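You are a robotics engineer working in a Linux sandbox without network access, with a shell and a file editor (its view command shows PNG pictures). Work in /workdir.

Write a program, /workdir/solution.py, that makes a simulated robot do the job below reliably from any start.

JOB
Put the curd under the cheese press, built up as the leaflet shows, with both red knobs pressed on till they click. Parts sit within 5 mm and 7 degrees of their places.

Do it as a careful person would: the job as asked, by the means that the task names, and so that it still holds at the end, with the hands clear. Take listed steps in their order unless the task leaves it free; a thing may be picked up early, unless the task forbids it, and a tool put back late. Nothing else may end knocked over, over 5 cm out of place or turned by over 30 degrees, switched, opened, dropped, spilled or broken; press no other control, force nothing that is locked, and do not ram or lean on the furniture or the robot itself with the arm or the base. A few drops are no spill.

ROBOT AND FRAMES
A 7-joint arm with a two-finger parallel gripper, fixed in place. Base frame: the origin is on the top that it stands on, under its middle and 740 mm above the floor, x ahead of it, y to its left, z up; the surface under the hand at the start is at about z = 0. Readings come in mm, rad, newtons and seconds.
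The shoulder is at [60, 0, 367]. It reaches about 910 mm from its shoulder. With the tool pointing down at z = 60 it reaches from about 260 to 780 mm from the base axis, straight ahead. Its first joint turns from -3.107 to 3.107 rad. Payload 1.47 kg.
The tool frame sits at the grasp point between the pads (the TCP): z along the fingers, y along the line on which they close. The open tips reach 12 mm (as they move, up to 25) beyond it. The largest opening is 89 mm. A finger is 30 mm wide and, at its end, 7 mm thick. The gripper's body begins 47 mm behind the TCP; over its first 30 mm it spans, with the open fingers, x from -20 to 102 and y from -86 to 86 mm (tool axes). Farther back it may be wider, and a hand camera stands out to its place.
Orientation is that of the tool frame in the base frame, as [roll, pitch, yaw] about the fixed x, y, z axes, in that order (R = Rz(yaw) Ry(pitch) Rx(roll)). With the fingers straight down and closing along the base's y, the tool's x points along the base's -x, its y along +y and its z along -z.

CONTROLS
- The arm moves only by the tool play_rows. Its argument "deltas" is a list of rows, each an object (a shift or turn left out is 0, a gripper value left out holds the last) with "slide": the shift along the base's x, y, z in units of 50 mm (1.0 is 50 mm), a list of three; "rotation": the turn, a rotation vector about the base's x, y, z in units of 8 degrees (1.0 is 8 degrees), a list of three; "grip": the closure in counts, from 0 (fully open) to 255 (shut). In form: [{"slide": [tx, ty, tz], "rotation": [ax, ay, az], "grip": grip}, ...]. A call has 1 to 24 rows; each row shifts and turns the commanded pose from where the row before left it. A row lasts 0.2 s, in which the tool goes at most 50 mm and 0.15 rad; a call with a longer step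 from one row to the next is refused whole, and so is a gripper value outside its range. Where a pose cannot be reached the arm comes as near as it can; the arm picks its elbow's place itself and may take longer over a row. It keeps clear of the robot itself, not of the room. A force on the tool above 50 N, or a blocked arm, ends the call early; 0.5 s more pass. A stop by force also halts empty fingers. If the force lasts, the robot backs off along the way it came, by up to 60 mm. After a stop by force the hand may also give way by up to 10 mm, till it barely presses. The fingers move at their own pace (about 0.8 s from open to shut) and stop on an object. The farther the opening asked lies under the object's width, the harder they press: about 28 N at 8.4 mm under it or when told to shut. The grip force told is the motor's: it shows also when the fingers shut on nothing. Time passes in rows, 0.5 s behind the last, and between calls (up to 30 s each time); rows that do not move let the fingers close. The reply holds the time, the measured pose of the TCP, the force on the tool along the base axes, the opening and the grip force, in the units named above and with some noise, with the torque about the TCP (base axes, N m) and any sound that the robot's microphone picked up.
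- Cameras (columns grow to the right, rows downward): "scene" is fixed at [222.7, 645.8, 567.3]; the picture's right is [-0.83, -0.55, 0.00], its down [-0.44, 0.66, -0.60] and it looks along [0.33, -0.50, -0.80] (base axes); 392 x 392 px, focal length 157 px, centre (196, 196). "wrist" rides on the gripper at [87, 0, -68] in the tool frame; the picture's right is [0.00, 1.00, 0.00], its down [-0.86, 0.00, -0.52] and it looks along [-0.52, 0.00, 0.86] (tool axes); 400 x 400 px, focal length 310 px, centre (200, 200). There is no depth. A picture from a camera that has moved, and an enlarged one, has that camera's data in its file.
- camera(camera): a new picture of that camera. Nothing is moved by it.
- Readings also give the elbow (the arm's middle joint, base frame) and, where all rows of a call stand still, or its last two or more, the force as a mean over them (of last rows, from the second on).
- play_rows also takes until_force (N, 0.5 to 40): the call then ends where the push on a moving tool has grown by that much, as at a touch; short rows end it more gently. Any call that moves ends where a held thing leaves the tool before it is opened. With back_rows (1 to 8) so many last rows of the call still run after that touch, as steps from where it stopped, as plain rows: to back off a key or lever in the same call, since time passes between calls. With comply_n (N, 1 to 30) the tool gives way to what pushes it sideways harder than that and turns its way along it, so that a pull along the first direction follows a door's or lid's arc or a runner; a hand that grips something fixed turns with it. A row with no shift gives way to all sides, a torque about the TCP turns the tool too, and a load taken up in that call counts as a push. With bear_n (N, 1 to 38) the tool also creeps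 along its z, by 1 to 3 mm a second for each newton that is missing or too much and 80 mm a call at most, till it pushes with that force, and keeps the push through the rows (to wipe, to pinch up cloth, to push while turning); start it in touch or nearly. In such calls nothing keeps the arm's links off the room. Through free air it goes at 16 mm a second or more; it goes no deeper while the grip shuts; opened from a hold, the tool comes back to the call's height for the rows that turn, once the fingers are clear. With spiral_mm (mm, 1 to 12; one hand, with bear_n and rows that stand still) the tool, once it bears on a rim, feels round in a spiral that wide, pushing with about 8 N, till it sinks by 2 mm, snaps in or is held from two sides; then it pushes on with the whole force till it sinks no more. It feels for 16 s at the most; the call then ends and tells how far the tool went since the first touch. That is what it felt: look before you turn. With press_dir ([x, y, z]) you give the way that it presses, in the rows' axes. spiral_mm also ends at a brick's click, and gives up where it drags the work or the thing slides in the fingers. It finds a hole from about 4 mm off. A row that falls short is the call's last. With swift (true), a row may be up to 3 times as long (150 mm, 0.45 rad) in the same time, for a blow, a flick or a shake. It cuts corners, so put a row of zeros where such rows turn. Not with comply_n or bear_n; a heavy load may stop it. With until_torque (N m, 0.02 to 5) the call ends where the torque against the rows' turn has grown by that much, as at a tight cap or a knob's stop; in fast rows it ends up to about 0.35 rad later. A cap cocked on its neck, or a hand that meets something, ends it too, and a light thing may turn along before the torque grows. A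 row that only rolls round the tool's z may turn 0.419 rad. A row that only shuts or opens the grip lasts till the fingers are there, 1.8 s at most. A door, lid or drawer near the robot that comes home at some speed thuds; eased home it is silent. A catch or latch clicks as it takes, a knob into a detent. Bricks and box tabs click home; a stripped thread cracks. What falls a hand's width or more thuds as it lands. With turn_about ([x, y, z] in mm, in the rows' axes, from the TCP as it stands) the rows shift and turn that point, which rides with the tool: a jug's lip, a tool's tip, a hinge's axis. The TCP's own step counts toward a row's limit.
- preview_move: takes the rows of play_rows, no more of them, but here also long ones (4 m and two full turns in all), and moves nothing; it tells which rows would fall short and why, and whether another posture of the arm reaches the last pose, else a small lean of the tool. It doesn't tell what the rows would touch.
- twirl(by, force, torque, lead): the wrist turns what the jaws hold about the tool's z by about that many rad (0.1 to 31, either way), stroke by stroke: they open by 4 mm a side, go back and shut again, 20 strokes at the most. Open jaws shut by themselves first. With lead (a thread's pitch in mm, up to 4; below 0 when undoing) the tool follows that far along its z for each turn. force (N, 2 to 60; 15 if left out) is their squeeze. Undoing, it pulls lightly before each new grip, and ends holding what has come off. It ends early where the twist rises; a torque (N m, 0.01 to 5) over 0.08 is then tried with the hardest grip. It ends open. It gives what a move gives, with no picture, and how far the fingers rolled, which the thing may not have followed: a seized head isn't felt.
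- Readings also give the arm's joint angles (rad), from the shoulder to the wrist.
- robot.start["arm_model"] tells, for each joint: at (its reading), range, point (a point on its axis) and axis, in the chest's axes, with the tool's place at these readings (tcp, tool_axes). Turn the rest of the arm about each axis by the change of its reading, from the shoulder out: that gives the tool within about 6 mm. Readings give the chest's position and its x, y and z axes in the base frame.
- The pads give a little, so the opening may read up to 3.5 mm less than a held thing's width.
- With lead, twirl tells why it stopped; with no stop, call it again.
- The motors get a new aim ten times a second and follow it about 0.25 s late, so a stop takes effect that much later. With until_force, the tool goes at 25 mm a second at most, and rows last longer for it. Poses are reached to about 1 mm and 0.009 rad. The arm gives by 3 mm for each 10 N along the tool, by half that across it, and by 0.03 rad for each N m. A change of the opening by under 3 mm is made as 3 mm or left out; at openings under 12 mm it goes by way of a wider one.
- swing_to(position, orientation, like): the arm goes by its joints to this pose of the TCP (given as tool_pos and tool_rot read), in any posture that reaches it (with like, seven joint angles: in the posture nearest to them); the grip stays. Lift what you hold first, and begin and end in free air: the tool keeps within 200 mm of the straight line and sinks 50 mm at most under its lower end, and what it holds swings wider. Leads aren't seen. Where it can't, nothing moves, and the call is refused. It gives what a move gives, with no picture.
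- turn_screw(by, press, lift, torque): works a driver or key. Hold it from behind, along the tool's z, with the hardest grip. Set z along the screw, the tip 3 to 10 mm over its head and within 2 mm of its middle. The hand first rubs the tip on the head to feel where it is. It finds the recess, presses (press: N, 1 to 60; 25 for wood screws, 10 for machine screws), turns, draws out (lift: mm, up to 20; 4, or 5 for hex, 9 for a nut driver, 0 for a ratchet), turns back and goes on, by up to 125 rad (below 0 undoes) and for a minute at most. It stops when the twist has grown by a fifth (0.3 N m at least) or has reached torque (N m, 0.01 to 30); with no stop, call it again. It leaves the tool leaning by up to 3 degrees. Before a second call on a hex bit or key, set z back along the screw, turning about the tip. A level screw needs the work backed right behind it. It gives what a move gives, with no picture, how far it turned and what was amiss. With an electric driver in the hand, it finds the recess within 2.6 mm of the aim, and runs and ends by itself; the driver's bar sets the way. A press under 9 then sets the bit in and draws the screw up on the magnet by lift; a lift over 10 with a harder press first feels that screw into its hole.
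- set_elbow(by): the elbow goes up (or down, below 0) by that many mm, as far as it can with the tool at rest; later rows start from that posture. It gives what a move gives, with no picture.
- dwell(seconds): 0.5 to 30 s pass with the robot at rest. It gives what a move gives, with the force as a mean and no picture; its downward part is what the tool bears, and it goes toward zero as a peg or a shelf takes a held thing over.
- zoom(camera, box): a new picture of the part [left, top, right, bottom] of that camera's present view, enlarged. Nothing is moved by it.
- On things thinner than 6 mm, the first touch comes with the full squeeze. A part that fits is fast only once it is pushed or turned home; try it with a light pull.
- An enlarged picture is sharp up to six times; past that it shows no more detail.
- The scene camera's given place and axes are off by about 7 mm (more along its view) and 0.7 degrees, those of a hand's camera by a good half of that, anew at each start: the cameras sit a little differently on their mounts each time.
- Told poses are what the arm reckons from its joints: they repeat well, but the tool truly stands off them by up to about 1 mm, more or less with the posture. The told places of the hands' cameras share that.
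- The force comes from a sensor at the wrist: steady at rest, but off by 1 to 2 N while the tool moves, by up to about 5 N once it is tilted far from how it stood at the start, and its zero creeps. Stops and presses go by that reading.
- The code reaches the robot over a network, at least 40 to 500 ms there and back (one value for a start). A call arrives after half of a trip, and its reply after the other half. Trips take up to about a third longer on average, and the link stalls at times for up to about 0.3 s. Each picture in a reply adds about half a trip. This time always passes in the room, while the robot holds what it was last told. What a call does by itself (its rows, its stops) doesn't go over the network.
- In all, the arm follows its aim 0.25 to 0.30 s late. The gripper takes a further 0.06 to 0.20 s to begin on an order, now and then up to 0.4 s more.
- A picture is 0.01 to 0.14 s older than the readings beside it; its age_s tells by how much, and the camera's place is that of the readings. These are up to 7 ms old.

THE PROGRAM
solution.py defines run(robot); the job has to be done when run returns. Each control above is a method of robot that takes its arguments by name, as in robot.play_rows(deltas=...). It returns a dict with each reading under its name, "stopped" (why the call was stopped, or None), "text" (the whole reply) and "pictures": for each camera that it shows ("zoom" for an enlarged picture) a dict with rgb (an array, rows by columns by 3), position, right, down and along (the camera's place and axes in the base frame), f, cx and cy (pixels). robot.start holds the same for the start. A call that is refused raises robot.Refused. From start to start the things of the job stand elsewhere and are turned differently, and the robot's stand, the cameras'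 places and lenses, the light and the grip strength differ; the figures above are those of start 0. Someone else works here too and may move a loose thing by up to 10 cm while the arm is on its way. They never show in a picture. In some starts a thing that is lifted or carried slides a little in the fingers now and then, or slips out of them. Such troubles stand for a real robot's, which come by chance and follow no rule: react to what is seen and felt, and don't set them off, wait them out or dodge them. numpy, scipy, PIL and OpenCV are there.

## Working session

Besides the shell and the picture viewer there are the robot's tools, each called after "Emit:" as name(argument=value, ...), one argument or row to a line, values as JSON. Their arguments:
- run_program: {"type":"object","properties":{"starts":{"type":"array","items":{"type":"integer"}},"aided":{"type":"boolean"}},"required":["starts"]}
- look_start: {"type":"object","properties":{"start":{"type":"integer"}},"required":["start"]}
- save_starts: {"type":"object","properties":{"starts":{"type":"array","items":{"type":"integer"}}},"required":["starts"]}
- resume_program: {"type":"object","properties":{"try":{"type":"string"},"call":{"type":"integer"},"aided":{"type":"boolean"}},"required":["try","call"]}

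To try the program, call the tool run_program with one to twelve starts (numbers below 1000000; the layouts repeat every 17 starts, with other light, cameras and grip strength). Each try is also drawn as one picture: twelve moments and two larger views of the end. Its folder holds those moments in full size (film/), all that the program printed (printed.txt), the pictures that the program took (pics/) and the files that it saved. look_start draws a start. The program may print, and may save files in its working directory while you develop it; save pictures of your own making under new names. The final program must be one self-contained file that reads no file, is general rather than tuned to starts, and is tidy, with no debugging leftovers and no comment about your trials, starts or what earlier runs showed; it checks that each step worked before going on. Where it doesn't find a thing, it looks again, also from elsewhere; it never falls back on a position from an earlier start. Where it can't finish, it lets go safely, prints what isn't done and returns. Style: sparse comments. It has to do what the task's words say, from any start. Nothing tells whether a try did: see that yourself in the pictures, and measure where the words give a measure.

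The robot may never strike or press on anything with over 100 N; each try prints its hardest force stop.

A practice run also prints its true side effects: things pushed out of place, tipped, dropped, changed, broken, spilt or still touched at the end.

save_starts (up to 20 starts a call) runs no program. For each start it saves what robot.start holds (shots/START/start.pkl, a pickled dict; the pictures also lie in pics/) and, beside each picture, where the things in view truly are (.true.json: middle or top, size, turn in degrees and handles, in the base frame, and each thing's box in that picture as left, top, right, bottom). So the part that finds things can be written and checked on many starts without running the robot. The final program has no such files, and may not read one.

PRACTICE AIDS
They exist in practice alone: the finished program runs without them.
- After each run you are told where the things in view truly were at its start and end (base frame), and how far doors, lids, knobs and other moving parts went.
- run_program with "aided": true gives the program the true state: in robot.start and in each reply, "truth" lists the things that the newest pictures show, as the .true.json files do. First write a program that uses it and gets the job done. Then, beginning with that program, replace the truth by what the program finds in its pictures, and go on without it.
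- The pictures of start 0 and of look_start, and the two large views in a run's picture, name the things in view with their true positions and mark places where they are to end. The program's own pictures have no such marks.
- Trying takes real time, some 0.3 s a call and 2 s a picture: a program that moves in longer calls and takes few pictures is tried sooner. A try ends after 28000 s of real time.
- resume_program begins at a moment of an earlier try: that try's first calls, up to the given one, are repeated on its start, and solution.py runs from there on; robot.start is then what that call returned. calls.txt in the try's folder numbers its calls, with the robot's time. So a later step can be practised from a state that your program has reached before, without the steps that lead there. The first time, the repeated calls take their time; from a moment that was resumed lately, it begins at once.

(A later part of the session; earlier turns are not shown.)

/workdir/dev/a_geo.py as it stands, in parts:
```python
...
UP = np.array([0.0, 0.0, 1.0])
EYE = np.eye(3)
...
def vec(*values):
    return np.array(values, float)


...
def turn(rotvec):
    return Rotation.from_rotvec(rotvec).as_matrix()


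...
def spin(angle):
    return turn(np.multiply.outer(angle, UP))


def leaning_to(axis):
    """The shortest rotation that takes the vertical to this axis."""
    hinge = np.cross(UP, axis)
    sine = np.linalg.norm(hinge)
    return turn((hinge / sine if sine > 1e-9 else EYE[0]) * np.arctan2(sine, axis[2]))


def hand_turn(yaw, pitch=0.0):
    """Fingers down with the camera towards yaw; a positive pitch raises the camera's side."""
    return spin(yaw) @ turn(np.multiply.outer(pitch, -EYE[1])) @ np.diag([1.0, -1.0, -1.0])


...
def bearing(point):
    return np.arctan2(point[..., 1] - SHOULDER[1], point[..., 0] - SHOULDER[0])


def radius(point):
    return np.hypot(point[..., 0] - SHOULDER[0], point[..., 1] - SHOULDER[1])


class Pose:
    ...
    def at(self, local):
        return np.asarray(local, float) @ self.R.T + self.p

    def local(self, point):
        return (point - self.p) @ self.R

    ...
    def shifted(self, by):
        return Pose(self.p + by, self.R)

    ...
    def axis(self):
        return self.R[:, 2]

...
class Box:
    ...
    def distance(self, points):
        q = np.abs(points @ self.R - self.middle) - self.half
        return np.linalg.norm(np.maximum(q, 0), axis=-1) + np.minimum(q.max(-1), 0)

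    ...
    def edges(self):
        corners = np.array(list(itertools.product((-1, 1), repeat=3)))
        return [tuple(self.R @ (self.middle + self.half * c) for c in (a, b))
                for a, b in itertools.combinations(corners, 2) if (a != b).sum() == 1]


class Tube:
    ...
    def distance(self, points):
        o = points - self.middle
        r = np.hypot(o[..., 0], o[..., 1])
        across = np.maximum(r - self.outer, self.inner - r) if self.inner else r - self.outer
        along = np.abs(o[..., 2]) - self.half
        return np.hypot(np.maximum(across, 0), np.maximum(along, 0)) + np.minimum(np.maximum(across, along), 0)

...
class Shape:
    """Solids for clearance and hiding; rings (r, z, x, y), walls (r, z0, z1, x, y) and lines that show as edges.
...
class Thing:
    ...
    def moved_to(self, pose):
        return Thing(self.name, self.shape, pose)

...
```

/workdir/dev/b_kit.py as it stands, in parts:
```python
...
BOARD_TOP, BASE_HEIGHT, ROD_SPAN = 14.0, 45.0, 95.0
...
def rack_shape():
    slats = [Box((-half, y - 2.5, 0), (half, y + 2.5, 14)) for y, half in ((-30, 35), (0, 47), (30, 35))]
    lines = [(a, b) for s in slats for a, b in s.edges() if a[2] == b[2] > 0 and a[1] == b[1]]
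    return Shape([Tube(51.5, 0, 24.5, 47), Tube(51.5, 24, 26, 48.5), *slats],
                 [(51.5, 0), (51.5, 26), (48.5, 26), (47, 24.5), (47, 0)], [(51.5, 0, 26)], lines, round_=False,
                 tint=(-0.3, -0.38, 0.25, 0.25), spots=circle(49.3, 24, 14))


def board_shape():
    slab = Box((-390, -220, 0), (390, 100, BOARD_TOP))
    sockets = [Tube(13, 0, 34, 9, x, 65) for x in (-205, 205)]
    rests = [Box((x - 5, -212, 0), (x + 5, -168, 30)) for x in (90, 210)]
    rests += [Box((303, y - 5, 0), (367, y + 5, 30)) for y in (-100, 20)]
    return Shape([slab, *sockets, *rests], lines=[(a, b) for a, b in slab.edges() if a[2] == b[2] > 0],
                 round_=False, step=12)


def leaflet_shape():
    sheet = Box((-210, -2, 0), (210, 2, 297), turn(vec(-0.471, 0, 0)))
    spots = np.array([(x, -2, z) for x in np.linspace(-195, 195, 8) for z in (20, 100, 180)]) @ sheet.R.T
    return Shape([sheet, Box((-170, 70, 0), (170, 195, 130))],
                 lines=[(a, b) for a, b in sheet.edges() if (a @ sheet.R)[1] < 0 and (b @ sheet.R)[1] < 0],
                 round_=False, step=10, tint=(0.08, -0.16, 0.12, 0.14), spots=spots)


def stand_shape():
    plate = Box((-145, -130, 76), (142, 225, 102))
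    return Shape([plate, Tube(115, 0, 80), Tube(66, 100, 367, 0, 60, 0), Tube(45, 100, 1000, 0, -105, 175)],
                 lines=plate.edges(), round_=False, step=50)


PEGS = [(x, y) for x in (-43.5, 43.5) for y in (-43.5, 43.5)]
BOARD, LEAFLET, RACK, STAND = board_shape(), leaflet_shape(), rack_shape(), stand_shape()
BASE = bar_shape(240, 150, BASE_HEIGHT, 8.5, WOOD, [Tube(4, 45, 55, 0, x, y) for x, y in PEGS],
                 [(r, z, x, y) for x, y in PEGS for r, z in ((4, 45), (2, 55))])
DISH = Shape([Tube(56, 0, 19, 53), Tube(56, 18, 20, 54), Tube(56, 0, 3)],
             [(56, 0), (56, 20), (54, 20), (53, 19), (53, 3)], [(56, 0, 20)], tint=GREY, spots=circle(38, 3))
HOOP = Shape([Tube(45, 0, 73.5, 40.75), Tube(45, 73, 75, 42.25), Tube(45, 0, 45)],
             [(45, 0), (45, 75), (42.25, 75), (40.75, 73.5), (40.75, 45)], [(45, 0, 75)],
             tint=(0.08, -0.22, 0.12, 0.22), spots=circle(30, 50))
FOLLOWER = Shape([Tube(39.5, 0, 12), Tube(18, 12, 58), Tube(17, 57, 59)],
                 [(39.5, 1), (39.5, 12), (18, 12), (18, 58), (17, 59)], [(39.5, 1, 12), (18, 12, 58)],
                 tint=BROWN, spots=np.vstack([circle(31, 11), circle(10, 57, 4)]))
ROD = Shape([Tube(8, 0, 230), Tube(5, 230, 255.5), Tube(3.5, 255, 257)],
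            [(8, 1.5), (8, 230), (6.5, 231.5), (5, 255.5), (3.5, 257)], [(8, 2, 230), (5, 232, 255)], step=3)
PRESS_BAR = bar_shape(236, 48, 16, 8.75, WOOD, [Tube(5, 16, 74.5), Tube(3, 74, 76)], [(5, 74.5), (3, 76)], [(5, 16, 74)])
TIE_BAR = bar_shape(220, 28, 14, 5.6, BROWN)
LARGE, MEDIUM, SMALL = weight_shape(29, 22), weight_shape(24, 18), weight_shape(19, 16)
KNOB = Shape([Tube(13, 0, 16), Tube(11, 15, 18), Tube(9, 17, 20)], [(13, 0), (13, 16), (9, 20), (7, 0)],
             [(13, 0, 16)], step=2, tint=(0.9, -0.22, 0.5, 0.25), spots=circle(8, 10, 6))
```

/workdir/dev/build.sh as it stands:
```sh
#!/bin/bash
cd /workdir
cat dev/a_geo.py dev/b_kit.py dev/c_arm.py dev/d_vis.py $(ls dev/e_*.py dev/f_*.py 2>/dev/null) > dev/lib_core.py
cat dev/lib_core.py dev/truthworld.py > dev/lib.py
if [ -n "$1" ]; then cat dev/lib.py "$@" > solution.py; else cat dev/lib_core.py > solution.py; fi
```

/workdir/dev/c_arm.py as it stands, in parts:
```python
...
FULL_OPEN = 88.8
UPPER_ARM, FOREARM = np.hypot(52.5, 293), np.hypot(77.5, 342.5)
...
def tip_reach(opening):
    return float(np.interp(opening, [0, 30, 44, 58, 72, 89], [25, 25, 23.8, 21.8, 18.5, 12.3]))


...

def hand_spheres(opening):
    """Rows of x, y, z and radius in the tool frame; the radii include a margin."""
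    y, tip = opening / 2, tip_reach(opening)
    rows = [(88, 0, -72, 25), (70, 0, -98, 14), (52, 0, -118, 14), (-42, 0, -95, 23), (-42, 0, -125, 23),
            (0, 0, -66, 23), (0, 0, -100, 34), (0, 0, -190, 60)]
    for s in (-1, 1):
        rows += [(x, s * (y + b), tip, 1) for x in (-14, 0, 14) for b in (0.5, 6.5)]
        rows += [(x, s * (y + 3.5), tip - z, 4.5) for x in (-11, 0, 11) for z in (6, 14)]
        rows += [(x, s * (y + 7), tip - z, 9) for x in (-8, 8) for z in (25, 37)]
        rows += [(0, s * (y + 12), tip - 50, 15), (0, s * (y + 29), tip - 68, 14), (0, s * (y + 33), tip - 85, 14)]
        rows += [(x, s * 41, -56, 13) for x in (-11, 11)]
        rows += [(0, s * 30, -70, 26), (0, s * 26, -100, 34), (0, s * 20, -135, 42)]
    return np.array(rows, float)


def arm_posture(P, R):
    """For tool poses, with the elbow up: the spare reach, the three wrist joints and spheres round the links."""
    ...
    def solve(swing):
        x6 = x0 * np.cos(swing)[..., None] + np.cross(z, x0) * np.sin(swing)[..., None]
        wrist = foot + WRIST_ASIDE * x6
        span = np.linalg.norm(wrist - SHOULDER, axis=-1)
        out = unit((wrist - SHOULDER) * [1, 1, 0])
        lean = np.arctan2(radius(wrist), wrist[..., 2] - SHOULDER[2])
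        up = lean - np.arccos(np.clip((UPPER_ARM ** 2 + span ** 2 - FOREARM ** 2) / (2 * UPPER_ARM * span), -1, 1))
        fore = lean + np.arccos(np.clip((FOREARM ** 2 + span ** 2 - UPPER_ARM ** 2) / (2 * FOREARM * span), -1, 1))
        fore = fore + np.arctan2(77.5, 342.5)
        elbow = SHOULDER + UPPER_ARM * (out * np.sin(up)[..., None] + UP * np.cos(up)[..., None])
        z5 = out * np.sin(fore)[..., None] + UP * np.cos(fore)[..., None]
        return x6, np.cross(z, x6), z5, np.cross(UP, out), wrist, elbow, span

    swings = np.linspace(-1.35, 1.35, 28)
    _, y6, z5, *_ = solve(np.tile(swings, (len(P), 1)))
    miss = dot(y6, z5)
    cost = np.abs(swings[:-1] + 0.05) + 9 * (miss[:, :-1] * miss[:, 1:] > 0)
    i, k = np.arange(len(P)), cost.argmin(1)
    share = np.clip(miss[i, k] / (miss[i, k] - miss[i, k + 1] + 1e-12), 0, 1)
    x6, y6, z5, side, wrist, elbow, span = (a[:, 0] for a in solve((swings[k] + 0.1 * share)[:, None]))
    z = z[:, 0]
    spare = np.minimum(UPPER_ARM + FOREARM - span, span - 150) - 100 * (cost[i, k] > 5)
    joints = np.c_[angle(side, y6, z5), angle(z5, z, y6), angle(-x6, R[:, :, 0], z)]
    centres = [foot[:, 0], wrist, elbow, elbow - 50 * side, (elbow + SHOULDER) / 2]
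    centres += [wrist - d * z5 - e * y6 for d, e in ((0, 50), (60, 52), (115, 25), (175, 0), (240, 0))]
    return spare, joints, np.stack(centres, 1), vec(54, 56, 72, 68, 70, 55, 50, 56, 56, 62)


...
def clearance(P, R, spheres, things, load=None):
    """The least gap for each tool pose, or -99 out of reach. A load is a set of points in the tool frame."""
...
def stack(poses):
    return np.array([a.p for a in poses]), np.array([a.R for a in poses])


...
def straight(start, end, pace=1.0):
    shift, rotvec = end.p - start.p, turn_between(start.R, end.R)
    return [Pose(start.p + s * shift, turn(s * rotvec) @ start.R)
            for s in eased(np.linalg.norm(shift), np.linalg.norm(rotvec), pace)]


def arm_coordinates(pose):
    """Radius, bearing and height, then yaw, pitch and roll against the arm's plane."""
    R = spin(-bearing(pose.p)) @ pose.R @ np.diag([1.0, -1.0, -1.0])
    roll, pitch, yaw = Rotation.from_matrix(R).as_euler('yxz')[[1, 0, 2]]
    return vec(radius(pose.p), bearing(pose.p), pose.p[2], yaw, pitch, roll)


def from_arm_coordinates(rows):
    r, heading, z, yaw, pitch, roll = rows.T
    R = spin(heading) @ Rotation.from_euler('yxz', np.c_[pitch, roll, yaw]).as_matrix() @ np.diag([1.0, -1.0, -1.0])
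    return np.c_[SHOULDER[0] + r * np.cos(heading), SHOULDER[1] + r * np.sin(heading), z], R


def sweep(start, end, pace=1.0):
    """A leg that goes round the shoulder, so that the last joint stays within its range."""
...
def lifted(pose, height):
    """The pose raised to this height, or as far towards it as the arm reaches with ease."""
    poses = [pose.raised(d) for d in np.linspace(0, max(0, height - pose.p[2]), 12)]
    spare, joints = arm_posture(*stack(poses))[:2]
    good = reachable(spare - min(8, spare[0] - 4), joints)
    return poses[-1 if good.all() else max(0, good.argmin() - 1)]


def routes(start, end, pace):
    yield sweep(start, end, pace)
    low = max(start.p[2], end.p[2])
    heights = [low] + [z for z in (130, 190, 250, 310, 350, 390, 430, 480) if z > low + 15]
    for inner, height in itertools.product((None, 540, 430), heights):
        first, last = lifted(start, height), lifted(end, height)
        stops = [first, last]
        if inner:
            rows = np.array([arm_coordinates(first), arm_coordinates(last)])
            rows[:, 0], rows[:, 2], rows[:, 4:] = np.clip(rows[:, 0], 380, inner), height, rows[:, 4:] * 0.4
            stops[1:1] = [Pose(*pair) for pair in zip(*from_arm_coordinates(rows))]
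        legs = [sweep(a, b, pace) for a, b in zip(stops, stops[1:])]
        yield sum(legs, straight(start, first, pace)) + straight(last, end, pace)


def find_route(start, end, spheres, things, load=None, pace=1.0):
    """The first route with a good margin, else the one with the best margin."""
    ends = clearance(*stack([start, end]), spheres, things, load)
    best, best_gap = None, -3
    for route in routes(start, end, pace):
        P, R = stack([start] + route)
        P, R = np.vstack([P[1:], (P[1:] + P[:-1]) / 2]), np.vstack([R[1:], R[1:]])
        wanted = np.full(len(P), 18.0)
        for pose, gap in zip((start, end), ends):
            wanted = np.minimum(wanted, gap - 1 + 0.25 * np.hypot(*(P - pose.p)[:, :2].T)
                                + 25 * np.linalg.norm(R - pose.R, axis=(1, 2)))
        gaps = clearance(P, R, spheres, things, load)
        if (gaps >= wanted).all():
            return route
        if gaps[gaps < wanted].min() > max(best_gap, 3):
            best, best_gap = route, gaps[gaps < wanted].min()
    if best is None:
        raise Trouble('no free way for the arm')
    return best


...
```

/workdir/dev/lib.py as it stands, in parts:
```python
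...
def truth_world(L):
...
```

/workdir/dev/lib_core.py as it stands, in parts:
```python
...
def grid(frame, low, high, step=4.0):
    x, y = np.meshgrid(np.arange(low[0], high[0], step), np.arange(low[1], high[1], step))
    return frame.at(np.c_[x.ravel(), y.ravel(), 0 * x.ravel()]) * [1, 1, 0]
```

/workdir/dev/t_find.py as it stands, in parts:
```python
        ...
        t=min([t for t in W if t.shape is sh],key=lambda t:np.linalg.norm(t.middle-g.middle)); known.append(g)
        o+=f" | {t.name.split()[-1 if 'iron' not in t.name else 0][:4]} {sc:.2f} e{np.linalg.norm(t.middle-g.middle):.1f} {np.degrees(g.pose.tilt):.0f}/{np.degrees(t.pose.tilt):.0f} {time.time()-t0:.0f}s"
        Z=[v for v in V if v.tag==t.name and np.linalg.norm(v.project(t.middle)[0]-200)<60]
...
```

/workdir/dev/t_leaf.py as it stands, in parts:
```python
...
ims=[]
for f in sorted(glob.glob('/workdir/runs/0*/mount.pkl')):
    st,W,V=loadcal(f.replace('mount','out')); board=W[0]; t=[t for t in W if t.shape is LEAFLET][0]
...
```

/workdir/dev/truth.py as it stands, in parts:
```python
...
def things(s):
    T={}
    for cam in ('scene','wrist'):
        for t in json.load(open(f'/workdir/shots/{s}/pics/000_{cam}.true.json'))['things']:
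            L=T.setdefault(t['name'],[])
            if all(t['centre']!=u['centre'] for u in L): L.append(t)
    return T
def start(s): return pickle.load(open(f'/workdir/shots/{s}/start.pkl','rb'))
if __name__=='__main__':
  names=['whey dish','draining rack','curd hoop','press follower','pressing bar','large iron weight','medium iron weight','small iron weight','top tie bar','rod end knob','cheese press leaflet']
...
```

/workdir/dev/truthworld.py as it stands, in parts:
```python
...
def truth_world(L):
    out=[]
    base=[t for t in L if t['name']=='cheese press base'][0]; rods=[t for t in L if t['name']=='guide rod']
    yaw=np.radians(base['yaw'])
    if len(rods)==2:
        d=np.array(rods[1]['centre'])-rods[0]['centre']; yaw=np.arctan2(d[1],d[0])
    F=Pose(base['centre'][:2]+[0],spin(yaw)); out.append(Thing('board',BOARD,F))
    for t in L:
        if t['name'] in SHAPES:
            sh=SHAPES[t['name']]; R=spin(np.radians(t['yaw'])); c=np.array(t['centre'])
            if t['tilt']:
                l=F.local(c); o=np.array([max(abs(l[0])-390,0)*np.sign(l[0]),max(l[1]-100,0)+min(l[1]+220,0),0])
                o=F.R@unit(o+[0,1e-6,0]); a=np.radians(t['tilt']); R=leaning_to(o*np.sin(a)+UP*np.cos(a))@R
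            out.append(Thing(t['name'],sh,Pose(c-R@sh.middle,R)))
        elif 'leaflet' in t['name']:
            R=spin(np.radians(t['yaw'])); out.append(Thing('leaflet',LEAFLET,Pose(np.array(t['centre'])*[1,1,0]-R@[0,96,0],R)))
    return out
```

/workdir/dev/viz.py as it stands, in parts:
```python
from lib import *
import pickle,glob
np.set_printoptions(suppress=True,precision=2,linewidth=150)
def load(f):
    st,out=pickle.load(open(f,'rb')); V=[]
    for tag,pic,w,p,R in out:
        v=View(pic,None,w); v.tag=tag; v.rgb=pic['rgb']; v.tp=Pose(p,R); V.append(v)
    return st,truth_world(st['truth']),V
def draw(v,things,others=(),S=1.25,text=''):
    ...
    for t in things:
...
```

View /workdir/m.png

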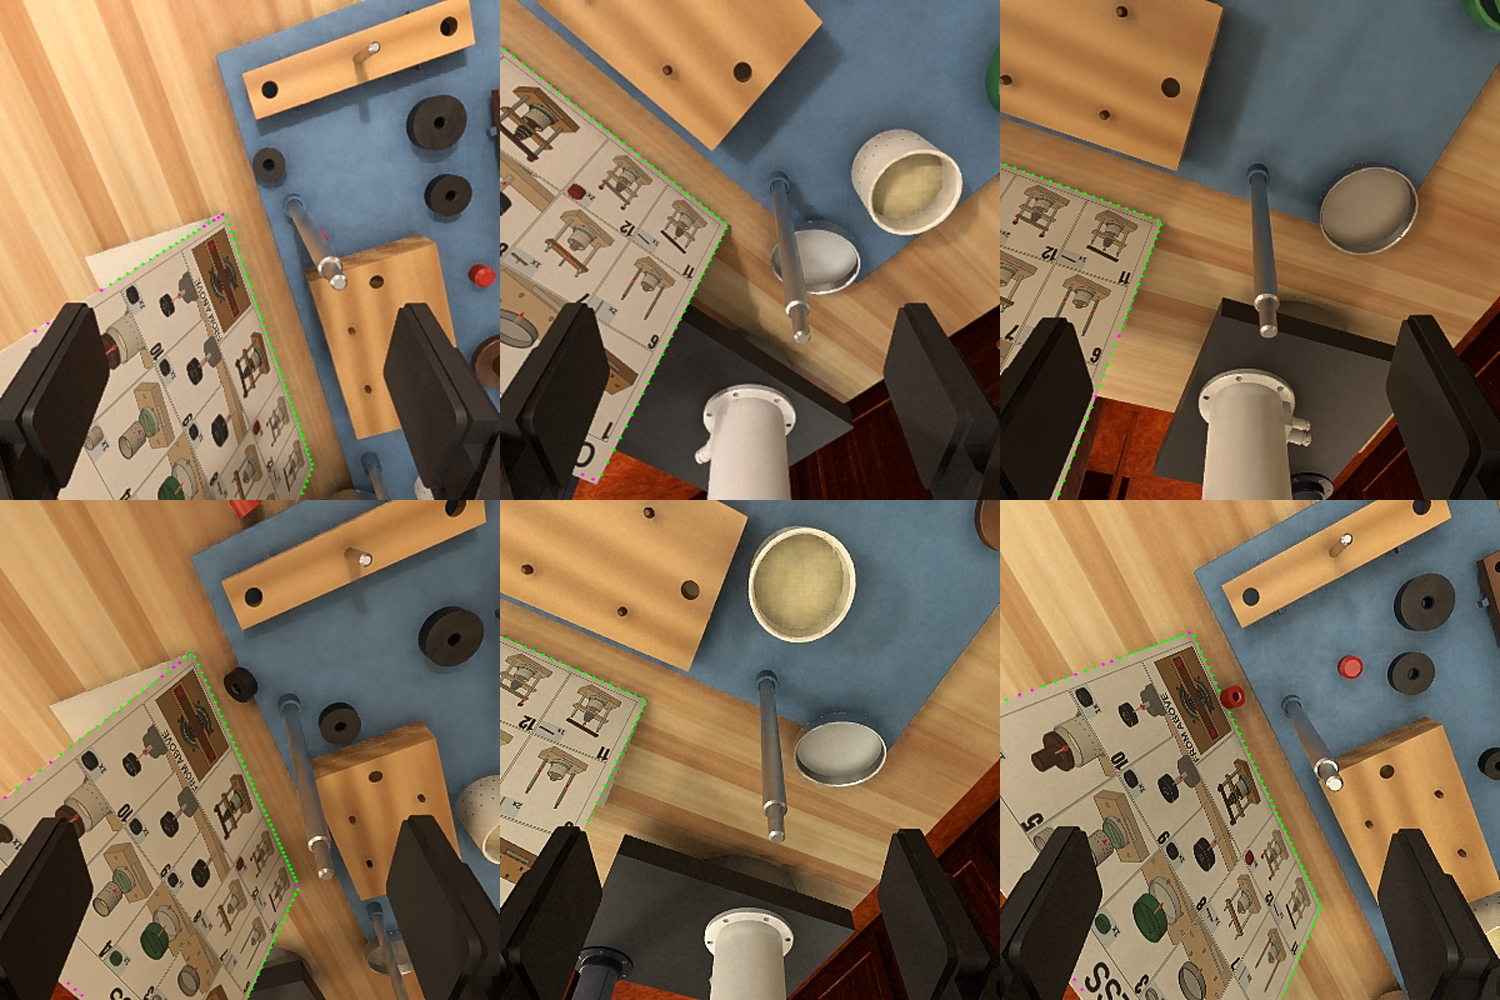

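```bash
cd /workdir/dev; python - <<'EOF'
s=open('b_kit.py').read()
s=s.replace("sheet = Box((-210, -2, 0), (210, 2, 297), turn(vec(-0.471, 0, 0)))","sheet = Box((-210, -3.5, 5), (210, 3.5, 302), turn(vec(-0.524, 0, 0)))")
s=s.replace("(x, -2, z) for x","(x, -4, z) for x").replace("Box((-170, 70, 0), (170, 195, 130))]","Box((-170, 85, 0), (170, 195, 130)), Box((-210, 0, 0), (210, 195, 4))]")
open('b_kit.py','w').write(s)
s=open('c_arm.py').read()
s=s.replace('''def hand_spheres(opening):
    """Rows of x, y, z and radius in the tool frame; the radii include a margin."""
    y, tip = opening / 2, tip_reach(opening)''','''def hand_spheres(opening, closing_to=None):
    """Rows of x, y, z and radius in the tool frame; the radii include a margin."""
    y, tip = opening / 2, tip_reach(closing_to or opening)''')
s=s.replace("return x6, np.cross(z, x6), z5, np.cross(UP, out), wrist, elbow, span","return x6, np.cross(z, x6), z5, np.cross(UP, out), wrist, elbow, span, up")
s=s.replace("x6, y6, z5, side, wrist, elbow, span = (","x6, y6, z5, side, wrist, elbow, span, up = (")
s=s.replace("    spare = np.minimum(UPPER_ARM + FOREARM - span, span - 150) - 100 * (cost[i, k] > 5)",
"    spare = np.min([UPPER_ARM + FOREARM - span, (span - 185) / 2, (up + 0.7) * 100, radius(wrist) - 110], axis=0)\n    spare[cost[i, k] > 5] = -1")
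a=s.index("def routes"); b=s.index("def find_route")
s=s[:a]+'''def routes(start, end, pace):
    """Ways from start to end: direct, over the top, and round by places in between."""
    yield sweep(start, end, pace)
    low = max(start.p[2], end.p[2])
    heights = [low] + [z for z in (100, 140, 190, 250, 310, 350, 390, 430, 480, 540, 600) if z > low + 15]
    dice = np.random.default_rng(0)
    plans = [(z, z, None) for z in heights] + [(z, z, (inner, z)) for inner in (540, 430) for z in heights]
    plans += [(*dice.uniform(0, 400, 2), (dice.uniform(380, 640), dice.uniform(150, 560))) for _ in range(120)]
    for rise, fall, middle in plans:
        stops = [lifted(start, rise), lifted(end, fall)]
        if middle:
            rows = np.array([arm_coordinates(stop) for stop in stops])
            rows[:, 0], rows[:, 2], rows[:, 4:] = np.clip(rows[:, 0], 380, middle[0]), middle[1], rows[:, 4:] * 0.4
            stops[1:1] = [Pose(*pair) for pair in zip(*from_arm_coordinates(rows))]
        legs = [sweep(a, b, pace) for a, b in zip(stops, stops[1:])]
        yield sum(legs, straight(start, stops[0], pace)) + straight(stops[-1], end, pace)


'''+s[b:]
open('c_arm.py','w').write(s)
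EOF
cat > f_plan.py <<'EOF'
# ---------------------------------------------------------------- choosing grasps

HOVER, LIFT = 85.0, 30.0


class Hold:
    """A way to hold a part: the tool's pose in the part's frame, the width between the pads, and a cost."""

    def __init__(self, contact, width, yaw, pitch, bite, cost):
        R = hand_turn(yaw, pitch)
        self.tool = Pose(vec(*contact) - R[:, 2] * (tip_reach(width) - bite), R)
        self.width, self.pitch, self.cost = width, pitch, cost


def holds(shape):
    pitches = np.radians(np.arange(-180, 180, 7.5))
    steep = pitches[(pitches > -0.55) & (pitches < 0.95)]

    def family(contact, width, bites, yaws=(0,), pitches=steep, cost=0.0):
        return [Hold(contact, width, yaw, pitch, bite, cost + 0.25 * (bites[0] - bite))
                for yaw in yaws for pitch in pitches for bite in bites]

    def by_wall(r, z, width, bites, yaws=(0,), cost=0.0):
        return [hold for yaw in yaws for side in (-r, r)
                for hold in family(spin(yaw) @ vec(0, side, z), width, bites, [yaw], cost=cost)]

    if shape is DISH:
        return by_wall(53.5, 14, 5, (8, 5, 2, -1))
    if shape is RACK:
        return (family((0, 0, 9), 5, (6, 3, 0)) +
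                by_wall(48, 21, 7, (12, 5, 2), np.radians(np.arange(0, 180, 15)), cost=3))
    if shape is HOOP:
        return by_wall(41.5, 65, 7, (12, 8, 4))
    if shape is FOLLOWER:
        return family((0, 0, 47), 36, (13, 8, 4), pitches=pitches)
    if shape is ROD:
        return family((0, 0, 215), 16, (10, 5, 0), pitches=pitches)
    if shape is PRESS_BAR:
        return family((0, 0, 45), 10, (15, 8), np.radians(np.arange(0, 180, 15)))
    if shape is TIE_BAR:
        return family((25, 0, 7), 28, (7, 4)) + family((0, 0, 7), 28, (7, 4), cost=3)
    return family(shape.middle - UP * (shape is KNOB), 2 * shape.width,
                  shape.height / 2 - vec(3, 5.5, 8, 10.5), pitches=pitches)


HOLDS = {shape: holds(shape) for shape in (DISH, RACK, HOOP, FOLLOWER, ROD, PRESS_BAR, TIE_BAR, LARGE, MEDIUM, SMALL, KNOB)}


def lookalikes(shape, pose):
    """The poses in which the part looks as it does in this one."""
    if not shape.round:
        turns = [EYE, spin(np.pi)]
    else:
        heading = np.arctan2(pose.axis[1], pose.axis[0]) if np.hypot(*pose.axis[:2]) > 0.03 else bearing(pose.p)
        pose = Pose(pose.p, leaning_to(pose.axis) @ spin(heading) if pose.axis[2] > -0.999 else
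                    leaning_to(-pose.axis) @ hand_turn(heading))
        turns = spin(np.radians(np.arange(0, 360, 15)))
    poses = [pose @ Pose(R=R) for R in turns]
    if shape in (TIE_BAR, LARGE, MEDIUM, SMALL):
        poses += [p @ Pose(2 * shape.middle, hand_turn(0)) for p in poses]
    return poses


def hold_costs(part, choices, poses, things, play, rise):
    """The cost of each hold with the part in each pose: of coming and going along the fingers, and of rising."""
    costs = np.full((len(choices), len(poses)), np.inf)
    tools = [stack([hold.tool for hold in choices]), stack(poses)]
    P = np.einsum('kij,nj->nki', tools[1][1], tools[0][0]) + tools[1][0]
    R = np.einsum('kij,njl->nkil', tools[1][1], tools[0][1])
    widths = vec(*(hold.width for hold in choices))[:, None]
    for width in np.unique(widths):
        i, k = np.nonzero((widths == width) & (R[..., 2, 2] < -0.3) & (R[..., 2, 0] > -0.6))
        if not len(i):
            continue
        spheres, own = hand_spheres(opening_for(width, play), width), np.full(len(choices), 40.0)
        for n in np.unique(i):
            own[n] = (part.moved_to(Pose()).distance(choices[n].tool.at(spheres[:, :3])) - spheres[:, 3]).min()
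        keep = (own[i] > 0) & (clearance(P[i, k], R[i, k], spheres, things) > 0.8)
        i, k = i[keep], k[keep]
        gaps, spare = np.full(len(i), 40.0), np.full(len(i), 99.0)
        for back, up in ((8, 0), (35, 0), (60, 0), (HOVER, 0), (0, max(8, rise / 2)), (0, rise)):
            if len(i):
                p, r = P[i, k] - back * R[i, k, :, 2] + up * UP, R[i, k]
                gaps, spare = np.minimum(gaps, clearance(p, r, spheres, things)), np.minimum(spare, arm_posture(p, r)[0])
                keep = gaps > 1
                i, k, gaps, spare = i[keep], k[keep], gaps[keep], spare[keep]
        if len(i):
            twist = arm_posture(P[i, k], R[i, k])[1][:, 2]
            costs[i, k] = (30 / gaps + 40 / spare + 3 * np.arccos(np.clip(-R[i, k, 2, 2], -1, 1)) ** 2
                           + 0.05 * twist ** 4 + 0.1 * np.abs(twist))
    return costs


def opening_for(width, play):
    return min(FULL_OPEN, max(width + 2 * play, 14))


class Grasp:
    """A hold, with the part's pose where it is picked and where it is put."""

    def __init__(self, cost, hold, start, goal, play):
        self.cost, self.hold, self.start, self.goal = cost, hold, start, goal
        self.opening = opening_for(hold.width, play)
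        self.tool = start @ hold.tool
        self.hover = self.tool.shifted(-HOVER * self.tool.axis)


def choose_grasp(part, goals, things, rise=LIFT, pitches=(-4, 4), hand=None):
    """The best grasp that takes the part to one of the goals, or None. It favours the hand's present turn."""
    choices = [hold for hold in HOLDS[part.shape] if pitches[0] < hold.pitch < pitches[1]]
    starts, best = lookalikes(part.shape, part.pose), None
    for play, extra in ((6, 0), (3, 3)):
        if best and best.cost < 20:
            break
        picks = hold_costs(part, choices, starts, things, play, LIFT)
        usable = np.flatnonzero(np.isfinite(picks).any(1))
        if len(usable):
            some, picks = [choices[n] for n in usable], picks[usable]
            if hand is not None:
                picks += 1.5 * np.array([[np.abs(s.R @ h.tool.R - hand).sum() > 0.15 for s in starts] for h in some])
            places = hold_costs(part, some, goals, things, play, rise)
            totals = picks.min(1) + places.min(1) + [hold.cost + extra for hold in some]
            n = totals.argmin()
            if totals[n] < (best.cost if best else np.inf):
                best = Grasp(totals[n], some[n], starts[picks[n].argmin()], goals[places[n].argmin()], play)
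    return best


class Step:
    """A part's place: off the base's middle, over the base's top, and how far it is guided on the way down."""

    def __init__(self, name, shape, x, seat, guided, pitches=(-0.55, 0.7)):
        self.name, self.shape, self.x, self.seat, self.guided, self.pitches = name, shape, x, seat, guided, pitches


STEPS = [Step('whey dish', DISH, 0, 0, 10), Step('draining rack', RACK, 0, 3, 17), Step('curd hoop', HOOP, 0, 17, 12),
         Step('follower', FOLLOWER, 0, 62, 30),
         Step('first guide rod', ROD, -ROD_SPAN, -30, 30), Step('second guide rod', ROD, ROD_SPAN, -30, 30),
         Step('pressing bar', PRESS_BAR, 0, 121, 106), Step('large weight', LARGE, 0, 137, 60),
         Step('medium weight', MEDIUM, 0, 159, 38), Step('small weight', SMALL, 0, 177, 20),
         Step('tie bar', TIE_BAR, 0, 201.5, 25.5),
         Step('first knob', KNOB, -ROD_SPAN, 215.5, 11.5, (-0.3, 0.3)),
         Step('second knob', KNOB, ROD_SPAN, 215.5, 11.5, (-0.3, 0.3))]


EOF
cat > t_plan.py <<'EOF'
from viz import *
import truth,time,sys
def world(s):
    L=[]
    for k in (s,s+17):
        for n,ts in truth.things(k).items():
            for t in ts:
                if not any(u['name']==n and np.linalg.norm(np.array(u['centre'])-t['centre'])<5 for u in L): L.append(t)
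    for f in glob.glob('/workdir/runs/0*/mount.pkl'):
        if int(f.split('start')[1].split('/')[0])%17==s:
            for t in pickle.load(open(f.replace('mount','out'),'rb'))[0]['truth']:
                if not any(u['name']==t['name'] and np.linalg.norm(np.array(u['centre'])-t['centre'])<5 for u in L): L.append(t)
    return L
if __name__=='__main__':
    pickle.dump({s:world(s) for s in range(17)},open('layouts.pkl','wb'))
    for s,L in pickle.load(open('layouts.pkl','rb')).items():
        W=truth_world(L); base=[t for t in W if t.shape is BASE][0]; W.append(Thing('stand',STAND,Pose())); o=f'{s} n{len(W)}'; done=[]; t0=time.time()
        for st in STEPS:
            c=[t for t in W if t.shape is st.shape and t not in done]
            if not c: o+=' | ?'; continue
            p=min(c,key=lambda t:base.pose.local(t.middle)[0]); O=[t for t in W if t is not p]
            goal=Pose(base.pose.at([st.x,0,45+st.seat]),W[0].pose.R)
            g=choose_grasp(p,lookalikes(p.shape,goal),O,st.guided+25,st.pitches)
            o+=f' | {st.name.split()[-1][:3]} '+(f'{g.cost:.0f},{np.degrees(g.hold.pitch):.0f}' if g else f'NO r{radius(p.middle):.0f} t{np.degrees(p.pose.tilt):.0f}')
            p.pose=goal; done.append(p)
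        print(o,f'{time.time()-t0:.0f}s',flush=True)
EOF
./build.sh; python t_plan.py
```

```text
0 n17 | dis 11,-30 | rac 6,0 | hoo 3,-7 | fol 4,0 | rod 3,-7 | rod 2,7 | bar 11,30 | wei 13,22 | wei 9,7 | wei 7,7 | bar 7,-15 | kno 7,0 | kno 9,-15 7s
1 n17 | dis 6,0 | rac 7,0 | hoo 2,0 | fol 4,0 | rod 3,-7 | rod 2,7 | bar 9,22 | wei 12,15 | wei 9,-7 | wei 6,0 | bar 7,-15 | kno 7,0 | kno 8,7 8s
2 n17 | dis 9,22 | rac 21,30 | hoo 3,7 | fol 4,0 | rod 2,7 | rod 3,-15 | bar 4,-15 | wei 6,0 | wei 7,-7 | wei 9,-15 | bar 5,-7 | kno 8,15 | kno 9,15 7s
3 n17 | dis 8,-15 | rac 6,0 | hoo 3,-7 | fol 4,0 | rod 4,-15 | rod 2,0 | bar 4,7 | wei 6,0 | wei 7,-7 | wei 7,-15 | bar 5,0 | kno 7,-7 | kno NO r592 t90 8s
4 n17 | dis 7,0 | rac 6,0 | hoo 2,0 | fol 4,0 | rod 3,-15 | rod 2,7 | bar 7,22 | wei 8,7 | wei 7,-7 | wei 8,15 | bar 6,-15 | kno 7,-7 | kno NO r670 t0 9s
5 n17 | dis 6,0 | rac 6,0 | hoo 2,0 | fol 4,0 | rod 3,-7 | rod 2,7 | bar 13,30 | wei NO r771 t0 | wei 9,15 | wei 7,0 | bar 7,-15 | kno 7,-7 | kno NO r628 t0 8s
6 n17 | dis 7,-15 | rac 6,0 | hoo 2,0 | fol 4,0 | rod 3,-7 | rod 2,7 | bar 9,22 | wei 21,38 | wei 11,-22 | wei 6,0 | bar 8,-22 | kno 9,-15 | kno NO r639 t134 7s
7 n17 | dis 8,-22 | rac 6,0 | hoo 2,0 | fol 4,0 | rod 3,-15 | rod 2,0 | bar 5,15 | wei NO r827 t19 | wei 7,-7 | wei 6,0 | bar 6,-15 | kno 8,-15 | kno 7,-7 7s
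8 n17 | dis 5,0 | rac 6,0 | hoo 2,0 | fol 4,0 | rod 3,-7 | rod 3,7 | bar 19,38 | wei 11,15 | wei 10,22 | wei 7,-7 | bar 10,-22 | kno NO r648 t90 | kno 8,7 9s
9 n17 | dis 7,-15 | rac 7,0 | hoo 2,-7 | fol 4,0 | rod 4,-15 | rod 2,0 | bar 4,7 | wei 7,0 | wei 7,-7 | wei 6,0 | bar 5,0 | kno 8,-15 | kno 9,15 10s
10 n17 | dis 13,38 | rac 15,15 | hoo 3,0 | fol 4,0 | rod 2,7 | rod 3,-15 | bar 3,-7 | wei 6,0 | wei 7,-7 | wei 6,0 | bar 5,-7 | kno 7,0 | kno NO r413 t90 8s
11 n17 | dis 6,0 | rac 11,7 | hoo 3,0 | fol 5,7 | rod 2,0 | rod 3,-7 | bar 3,0 | wei 6,0 | wei 7,-7 | wei 6,0 | bar 5,-7 | kno 8,-15 | kno NO r530 t180 8s
12 n17 | dis 6,-15 | rac 6,0 | hoo 2,0 | fol 4,0 | rod 3,-15 | rod 2,0 | bar 6,15 | wei 7,7 | wei 7,-7 | wei 7,-7 | bar 6,7 | kno NO r811 t0 | kno NO r809 t0 8s
13 n17 | dis 7,-7 | rac 6,0 | hoo 2,0 | fol 4,0 | rod 3,-15 | rod 2,7 | bar 11,30 | wei 9,-15 | wei 7,7 | wei 9,-7 | bar 7,-15 | kno 7,0 | kno NO r657 t180 8s
14 n17 | dis 9,-30 | rac 6,0 | hoo 2,0 | fol 5,15 | rod 3,-7 | rod 2,7 | bar 7,22 | wei 9,7 | wei 7,-7 | wei 6,0 | bar 6,-15 | kno 19,-15 | kno NO r831 t38 7s
15 n17 | dis 6,0 | rac 6,0 | hoo 2,0 | fol 4,0 | rod 3,-15 | rod 2,0 | bar 5,15 | wei 7,0 | wei 9,-22 | wei 9,-30 | bar 6,-15 | kno NO r765 t90 | kno NO r808 t180 7s
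16 n17 | dis 9,-22 | rac 7,0 | hoo 3,-7 | fol 4,0 | rod 4,-22 | rod 2,0 | bar 4,7 | wei 7,0 | wei 6,0 | wei 7,-7 | bar 5,0 | kno 10,-15 | kno 7,-7 7s
```

```bash
cd /workdir/dev; python - <<'EOF'
s=open('b_kit.py').read()
a=s.index("def board_shape"); b=s.index("def leaflet_shape")
s=s[:a]+'''def board_shape():
    slab = Box((-390, -220, 0), (390, 100, BOARD_TOP))
    return Shape([slab], lines=[(a, b) for a, b in slab.edges() if a[2] == b[2] > 0], round_=False, step=12)


def holders_shape():
    sockets = [Tube(13, 0, 34, 9, x, 65) for x in (-205, 205)]
    rests = [Box((x - 5, -212, 0), (x + 5, -168, 30)) for x in (90, 210)]
    rests += [Box((303, y - 5, 0), (367, y + 5, 30)) for y in (-100, 20)]
    return Shape(sockets + rests, [(13, 34, x, 65) for x in (-205, 205)], round_=False)


'''+s[b:]
s=s.replace("BOARD, LEAFLET, RACK, STAND = board_shape(), leaflet_shape(), rack_shape(), stand_shape()","BOARD, HOLDERS, LEAFLET, RACK, STAND = board_shape(), holders_shape(), leaflet_shape(), rack_shape(), stand_shape()")
open('b_kit.py','w').write(s)
s=open('truthworld.py').read()
s=s.replace("    return out","    return out+[Thing('holders',HOLDERS,F)]")
open('truthworld.py','w').write(s)
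s=open('f_plan.py').read()
s=s.replace('''class Step:''','''def free_spots(part, board, things):
    """Places on the board with room for the part and the hand, the best first and well apart."""
    inset = part.shape.width + 14
    spots = grid(board.pose, (inset - 390, inset - 220), (391 - inset, 101 - inset), 12)
    low, high = (np.min([t.distance(spots + UP * z) for t in things if t is not board], axis=0) for z in (26, 150))
    low -= part.shape.width
    scores = np.minimum(low, 60) + 0.4 * np.minimum(high, 130) - 0.3 * np.maximum(np.abs(radius(spots) - 450) - 80, 0)
    chosen = []
    for n in np.argsort(-scores):
        if low[n] > 14 and len(chosen) < 8 and all(np.linalg.norm(spots[n] - other) > 45 for other in chosen):
            chosen.append(spots[n])
    return chosen


def choose_set_down(part, board, things, later, usable):
    """A grasp that sets the part down where it is easier to take, as nearly upright as it can be turned."""
    spots, shape = free_spots(part, board, things + later), part.shape
    leans = [0, 0.26, 0.45, np.pi / 2, np.pi - 0.3, np.pi] if shape is KNOB else [0, 0.26, 0.45]
    for lean in leans:
        for spot in spots:
            turns = [spin(bearing(spot) + yaw) @ turn(lean * EYE[1]) @ spin(half)
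                     for yaw in np.radians(np.arange(-180, 180, 15)) for half in (0, np.pi)[:1 + (0 < lean < np.pi)]
                     if lean != np.pi / 2 or abs(yaw) < 1.7]
            goals = [Pose(spot - (R @ shape.middle) * [1, 1, 0] + UP * (BOARD_TOP - (shape.skin @ R[2]).min()), R)
                     for R in turns]
            if shape in TWO_WAYS_UP:
                goals += [goal @ Pose(2 * shape.middle, hand_turn(0)) for goal in goals]
            grasp = choose_grasp(part, goals, things)
            if grasp and (lean > 1 or usable(part.moved_to(Pose(spot + UP * BOARD_TOP, spin(grasp.goal.yaw))))):
                return grasp
    return None


class Step:''')
s=s.replace("if shape in (TIE_BAR, LARGE, MEDIUM, SMALL):","if shape in TWO_WAYS_UP:").replace("HOVER, LIFT = 85.0, 30.0","HOVER, LIFT = 85.0, 30.0\nTWO_WAYS_UP = (TIE_BAR, LARGE, MEDIUM, SMALL)")
open('f_plan.py','w').write(s)
EOF
cat > t_plan2.py <<'EOF'
from viz import *
import time,sys
Ls=pickle.load(open('layouts.pkl','rb'))
for s in map(int,sys.argv[1:]):
    W=truth_world(Ls[s]); board=W[0]; base=[t for t in W if t.shape is BASE][0]; W.append(Thing('stand',STAND,Pose())); o=f'{s}'; t0=time.time()
    parts=[]
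    for st in STEPS:
        parts.append(min([t for t in W if t.shape is st.shape and t not in parts],key=lambda t:base.pose.local(t.middle)[0]))
    fixed=[t for t in W if t not in parts]
    goals=[Pose(base.pose.at([st.x,0,45+st.seat]),W[0].pose.R) for st in STEPS]
    def world(j): return fixed+[p.moved_to(g) for p,g in zip(parts[:j],goals)]+parts[j+1:]
    def direct(j,p):
        g=choose_grasp(p,lookalikes(p.shape,goals[j]),world(j),STEPS[j].guided+25,STEPS[j].pitches)
        return g if g and g.cost<16 else None
    def stage(j,k):
        global o
        p=parts[j]
        for n in range(4):
            if direct(j,p): return True
            t1=time.time()
            g=choose_set_down(p,board,[t for t in W if t is not p],world(j),lambda q:direct(j,q))
            if not g: o+=f' |@{k} p{j} none {time.time()-t1:.0f}s'; return False
            wp=lambda T:round(np.degrees(-arm_coordinates(T)[4]))
            o+=f' |@{k} p{j} t{np.degrees(p.pose.tilt):.0f}>{np.degrees(g.goal.tilt):.0f} c{g.cost:.0f} hand{np.degrees(np.arcsin(g.tool.R[2,0])):.0f}>{np.degrees(np.arcsin((g.goal@g.hold.tool).R[2,0])):.0f} at{np.round(board.pose.local(g.goal.p)[:2])} {time.time()-t1:.0f}s'
            p.pose=g.goal if g.goal.tilt>1 else Pose(g.goal.p*[1,1,0]+[0,0,14],spin(g.goal.yaw))
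    for k,st in enumerate(STEPS):
        if k in(4,5,6,7):
            for j in range(k+1,13): stage(j,k)
        if not stage(k,k): o+=f' FAIL{k}'
        parts[k].pose=goals[k]
    print(o,f'{time.time()-t0:.0f}s',flush=True)
EOF
./build.sh; export OMP_NUM_THREADS=1; (timeout 560 python t_plan2.py 2 3 4 5 6 7 8 > /tmp/o1 & timeout 560 python t_plan2.py 10 11 12 13 14 15 > /tmp/o2; wait); cat /tmp/o1 /tmp/o2
```

```text
2 |@1 p1 t0>0 c15 hand30>30 at[-301.  -35.] 0s 16s
3 |@4 p12 none 11s |@5 p12 none 11s |@6 p12 none 10s |@7 p12 none 10s |@12 p12 none 10s FAIL12 67s
4 |@4 p12 none 12s |@5 p12 none 12s |@6 p12 none 12s |@7 p12 none 11s |@12 p12 none 12s FAIL12 75s
5 |@4 p7 t0>0 c10 hand22>22 at[-347. -177.] 1s |@4 p12 t0>0 c7 hand0>0 at[-243. -169.] 1s 20s
6 |@4 p7 t0>0 c10 hand22>22 at[-347.    3.] 1s |@4 p12 none 14s |@5 p12 none 14s |@6 p12 t134>163 c9 hand-16>13 at[-267.  -88.] 10s |@6 p12 t163>90 c13 hand43>-30 at[-277.  -86.] 13s |@6 p12 t90>26 c10 hand-23>42 at[-270.  -82.] 5s 73s
7 |@4 p7 none 10s |@5 p7 none 11s |@6 p7 none 11s |@7 p7 t19>15 c17 hand35>38 at[-348. -174.] 4s 50s
8 |@4 p6 t0>0 c12 hand45>45 at[-256.  -86.] 1s |@4 p11 none 10s |@5 p11 none 10s |@6 p11 none 10s |@7 p11 none 10s |@11 p11 none 10s FAIL11 64s
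10 |@4 p12 t90>15 c12 hand-30>45 at[ -37. -168.] 3s 20s
11 |@4 p12 t180>163 c6 hand-7>10 at[ -38. -166.] 19s |@4 p12 t163>163 c5 hand2>2 at[ -38. -166.] 21s |@4 p12 t163>163 c5 hand2>2 at[ -38. -166.] 20s |@4 p12 t163>163 c5 hand2>2 at[ -38. -166.] 20s |@5 p12 t163>163 c5 hand2>2 at[ -38. -166.] 19s |@5 p12 t163>163 c5 hand2>2 at[ -38. -166.] 19s |@5 p12 t163>163 c5 hand2>2 at[ -38. -166.] 19s |@5 p12 t163>163 c5 hand2>2 at[ -38. -166.] 20s |@6 p12 t163>163 c5 hand2>2 at[ -38. -166.] 19s |@6 p12 t163>163 c5 hand2>2 at[ -38. -166.] 19s |@6 p12 t163>163 c5 hand2>2 at[ -38. -166.] 19s |@6 p12 t163>163 c5 hand2>2 at[ -38. -166.] 19s |@7 p12 t163>163 c5 hand2>2 at[ 333. -178.] 15s |@7 p12 t163>90 c14 hand-22>52 at[ 337. -172.] 12s |@7 p12 t90>26 c11 hand-15>49 at[ 335. -177.] 5s 283s
12 |@4 p11 t0>0 c16 hand30>30 at[-363. -193.] 1s |@4 p12 none 10s |@5 p12 none 10s |@6 p12 none 10s |@7 p12 none 9s |@12 p12 none 10s FAIL12 67s
13 |@4 p12 t180>163 c10 hand0>-17 at[-363. -196.] 11s |@4 p12 t163>90 c13 hand43>-30 at[-373. -194.] 12s |@4 p12 t90>15 c13 hand-30>45 at[-364. -191.] 3s 43s
14 |@4 p11 t0>0 c7 hand0>0 at[-363. -193.] 1s |@4 p12 none 11s |@5 p12 none 11s |@6 p12 none 11s |@7 p12 none 10s |@12 p12 none 10s FAIL12 72s
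```

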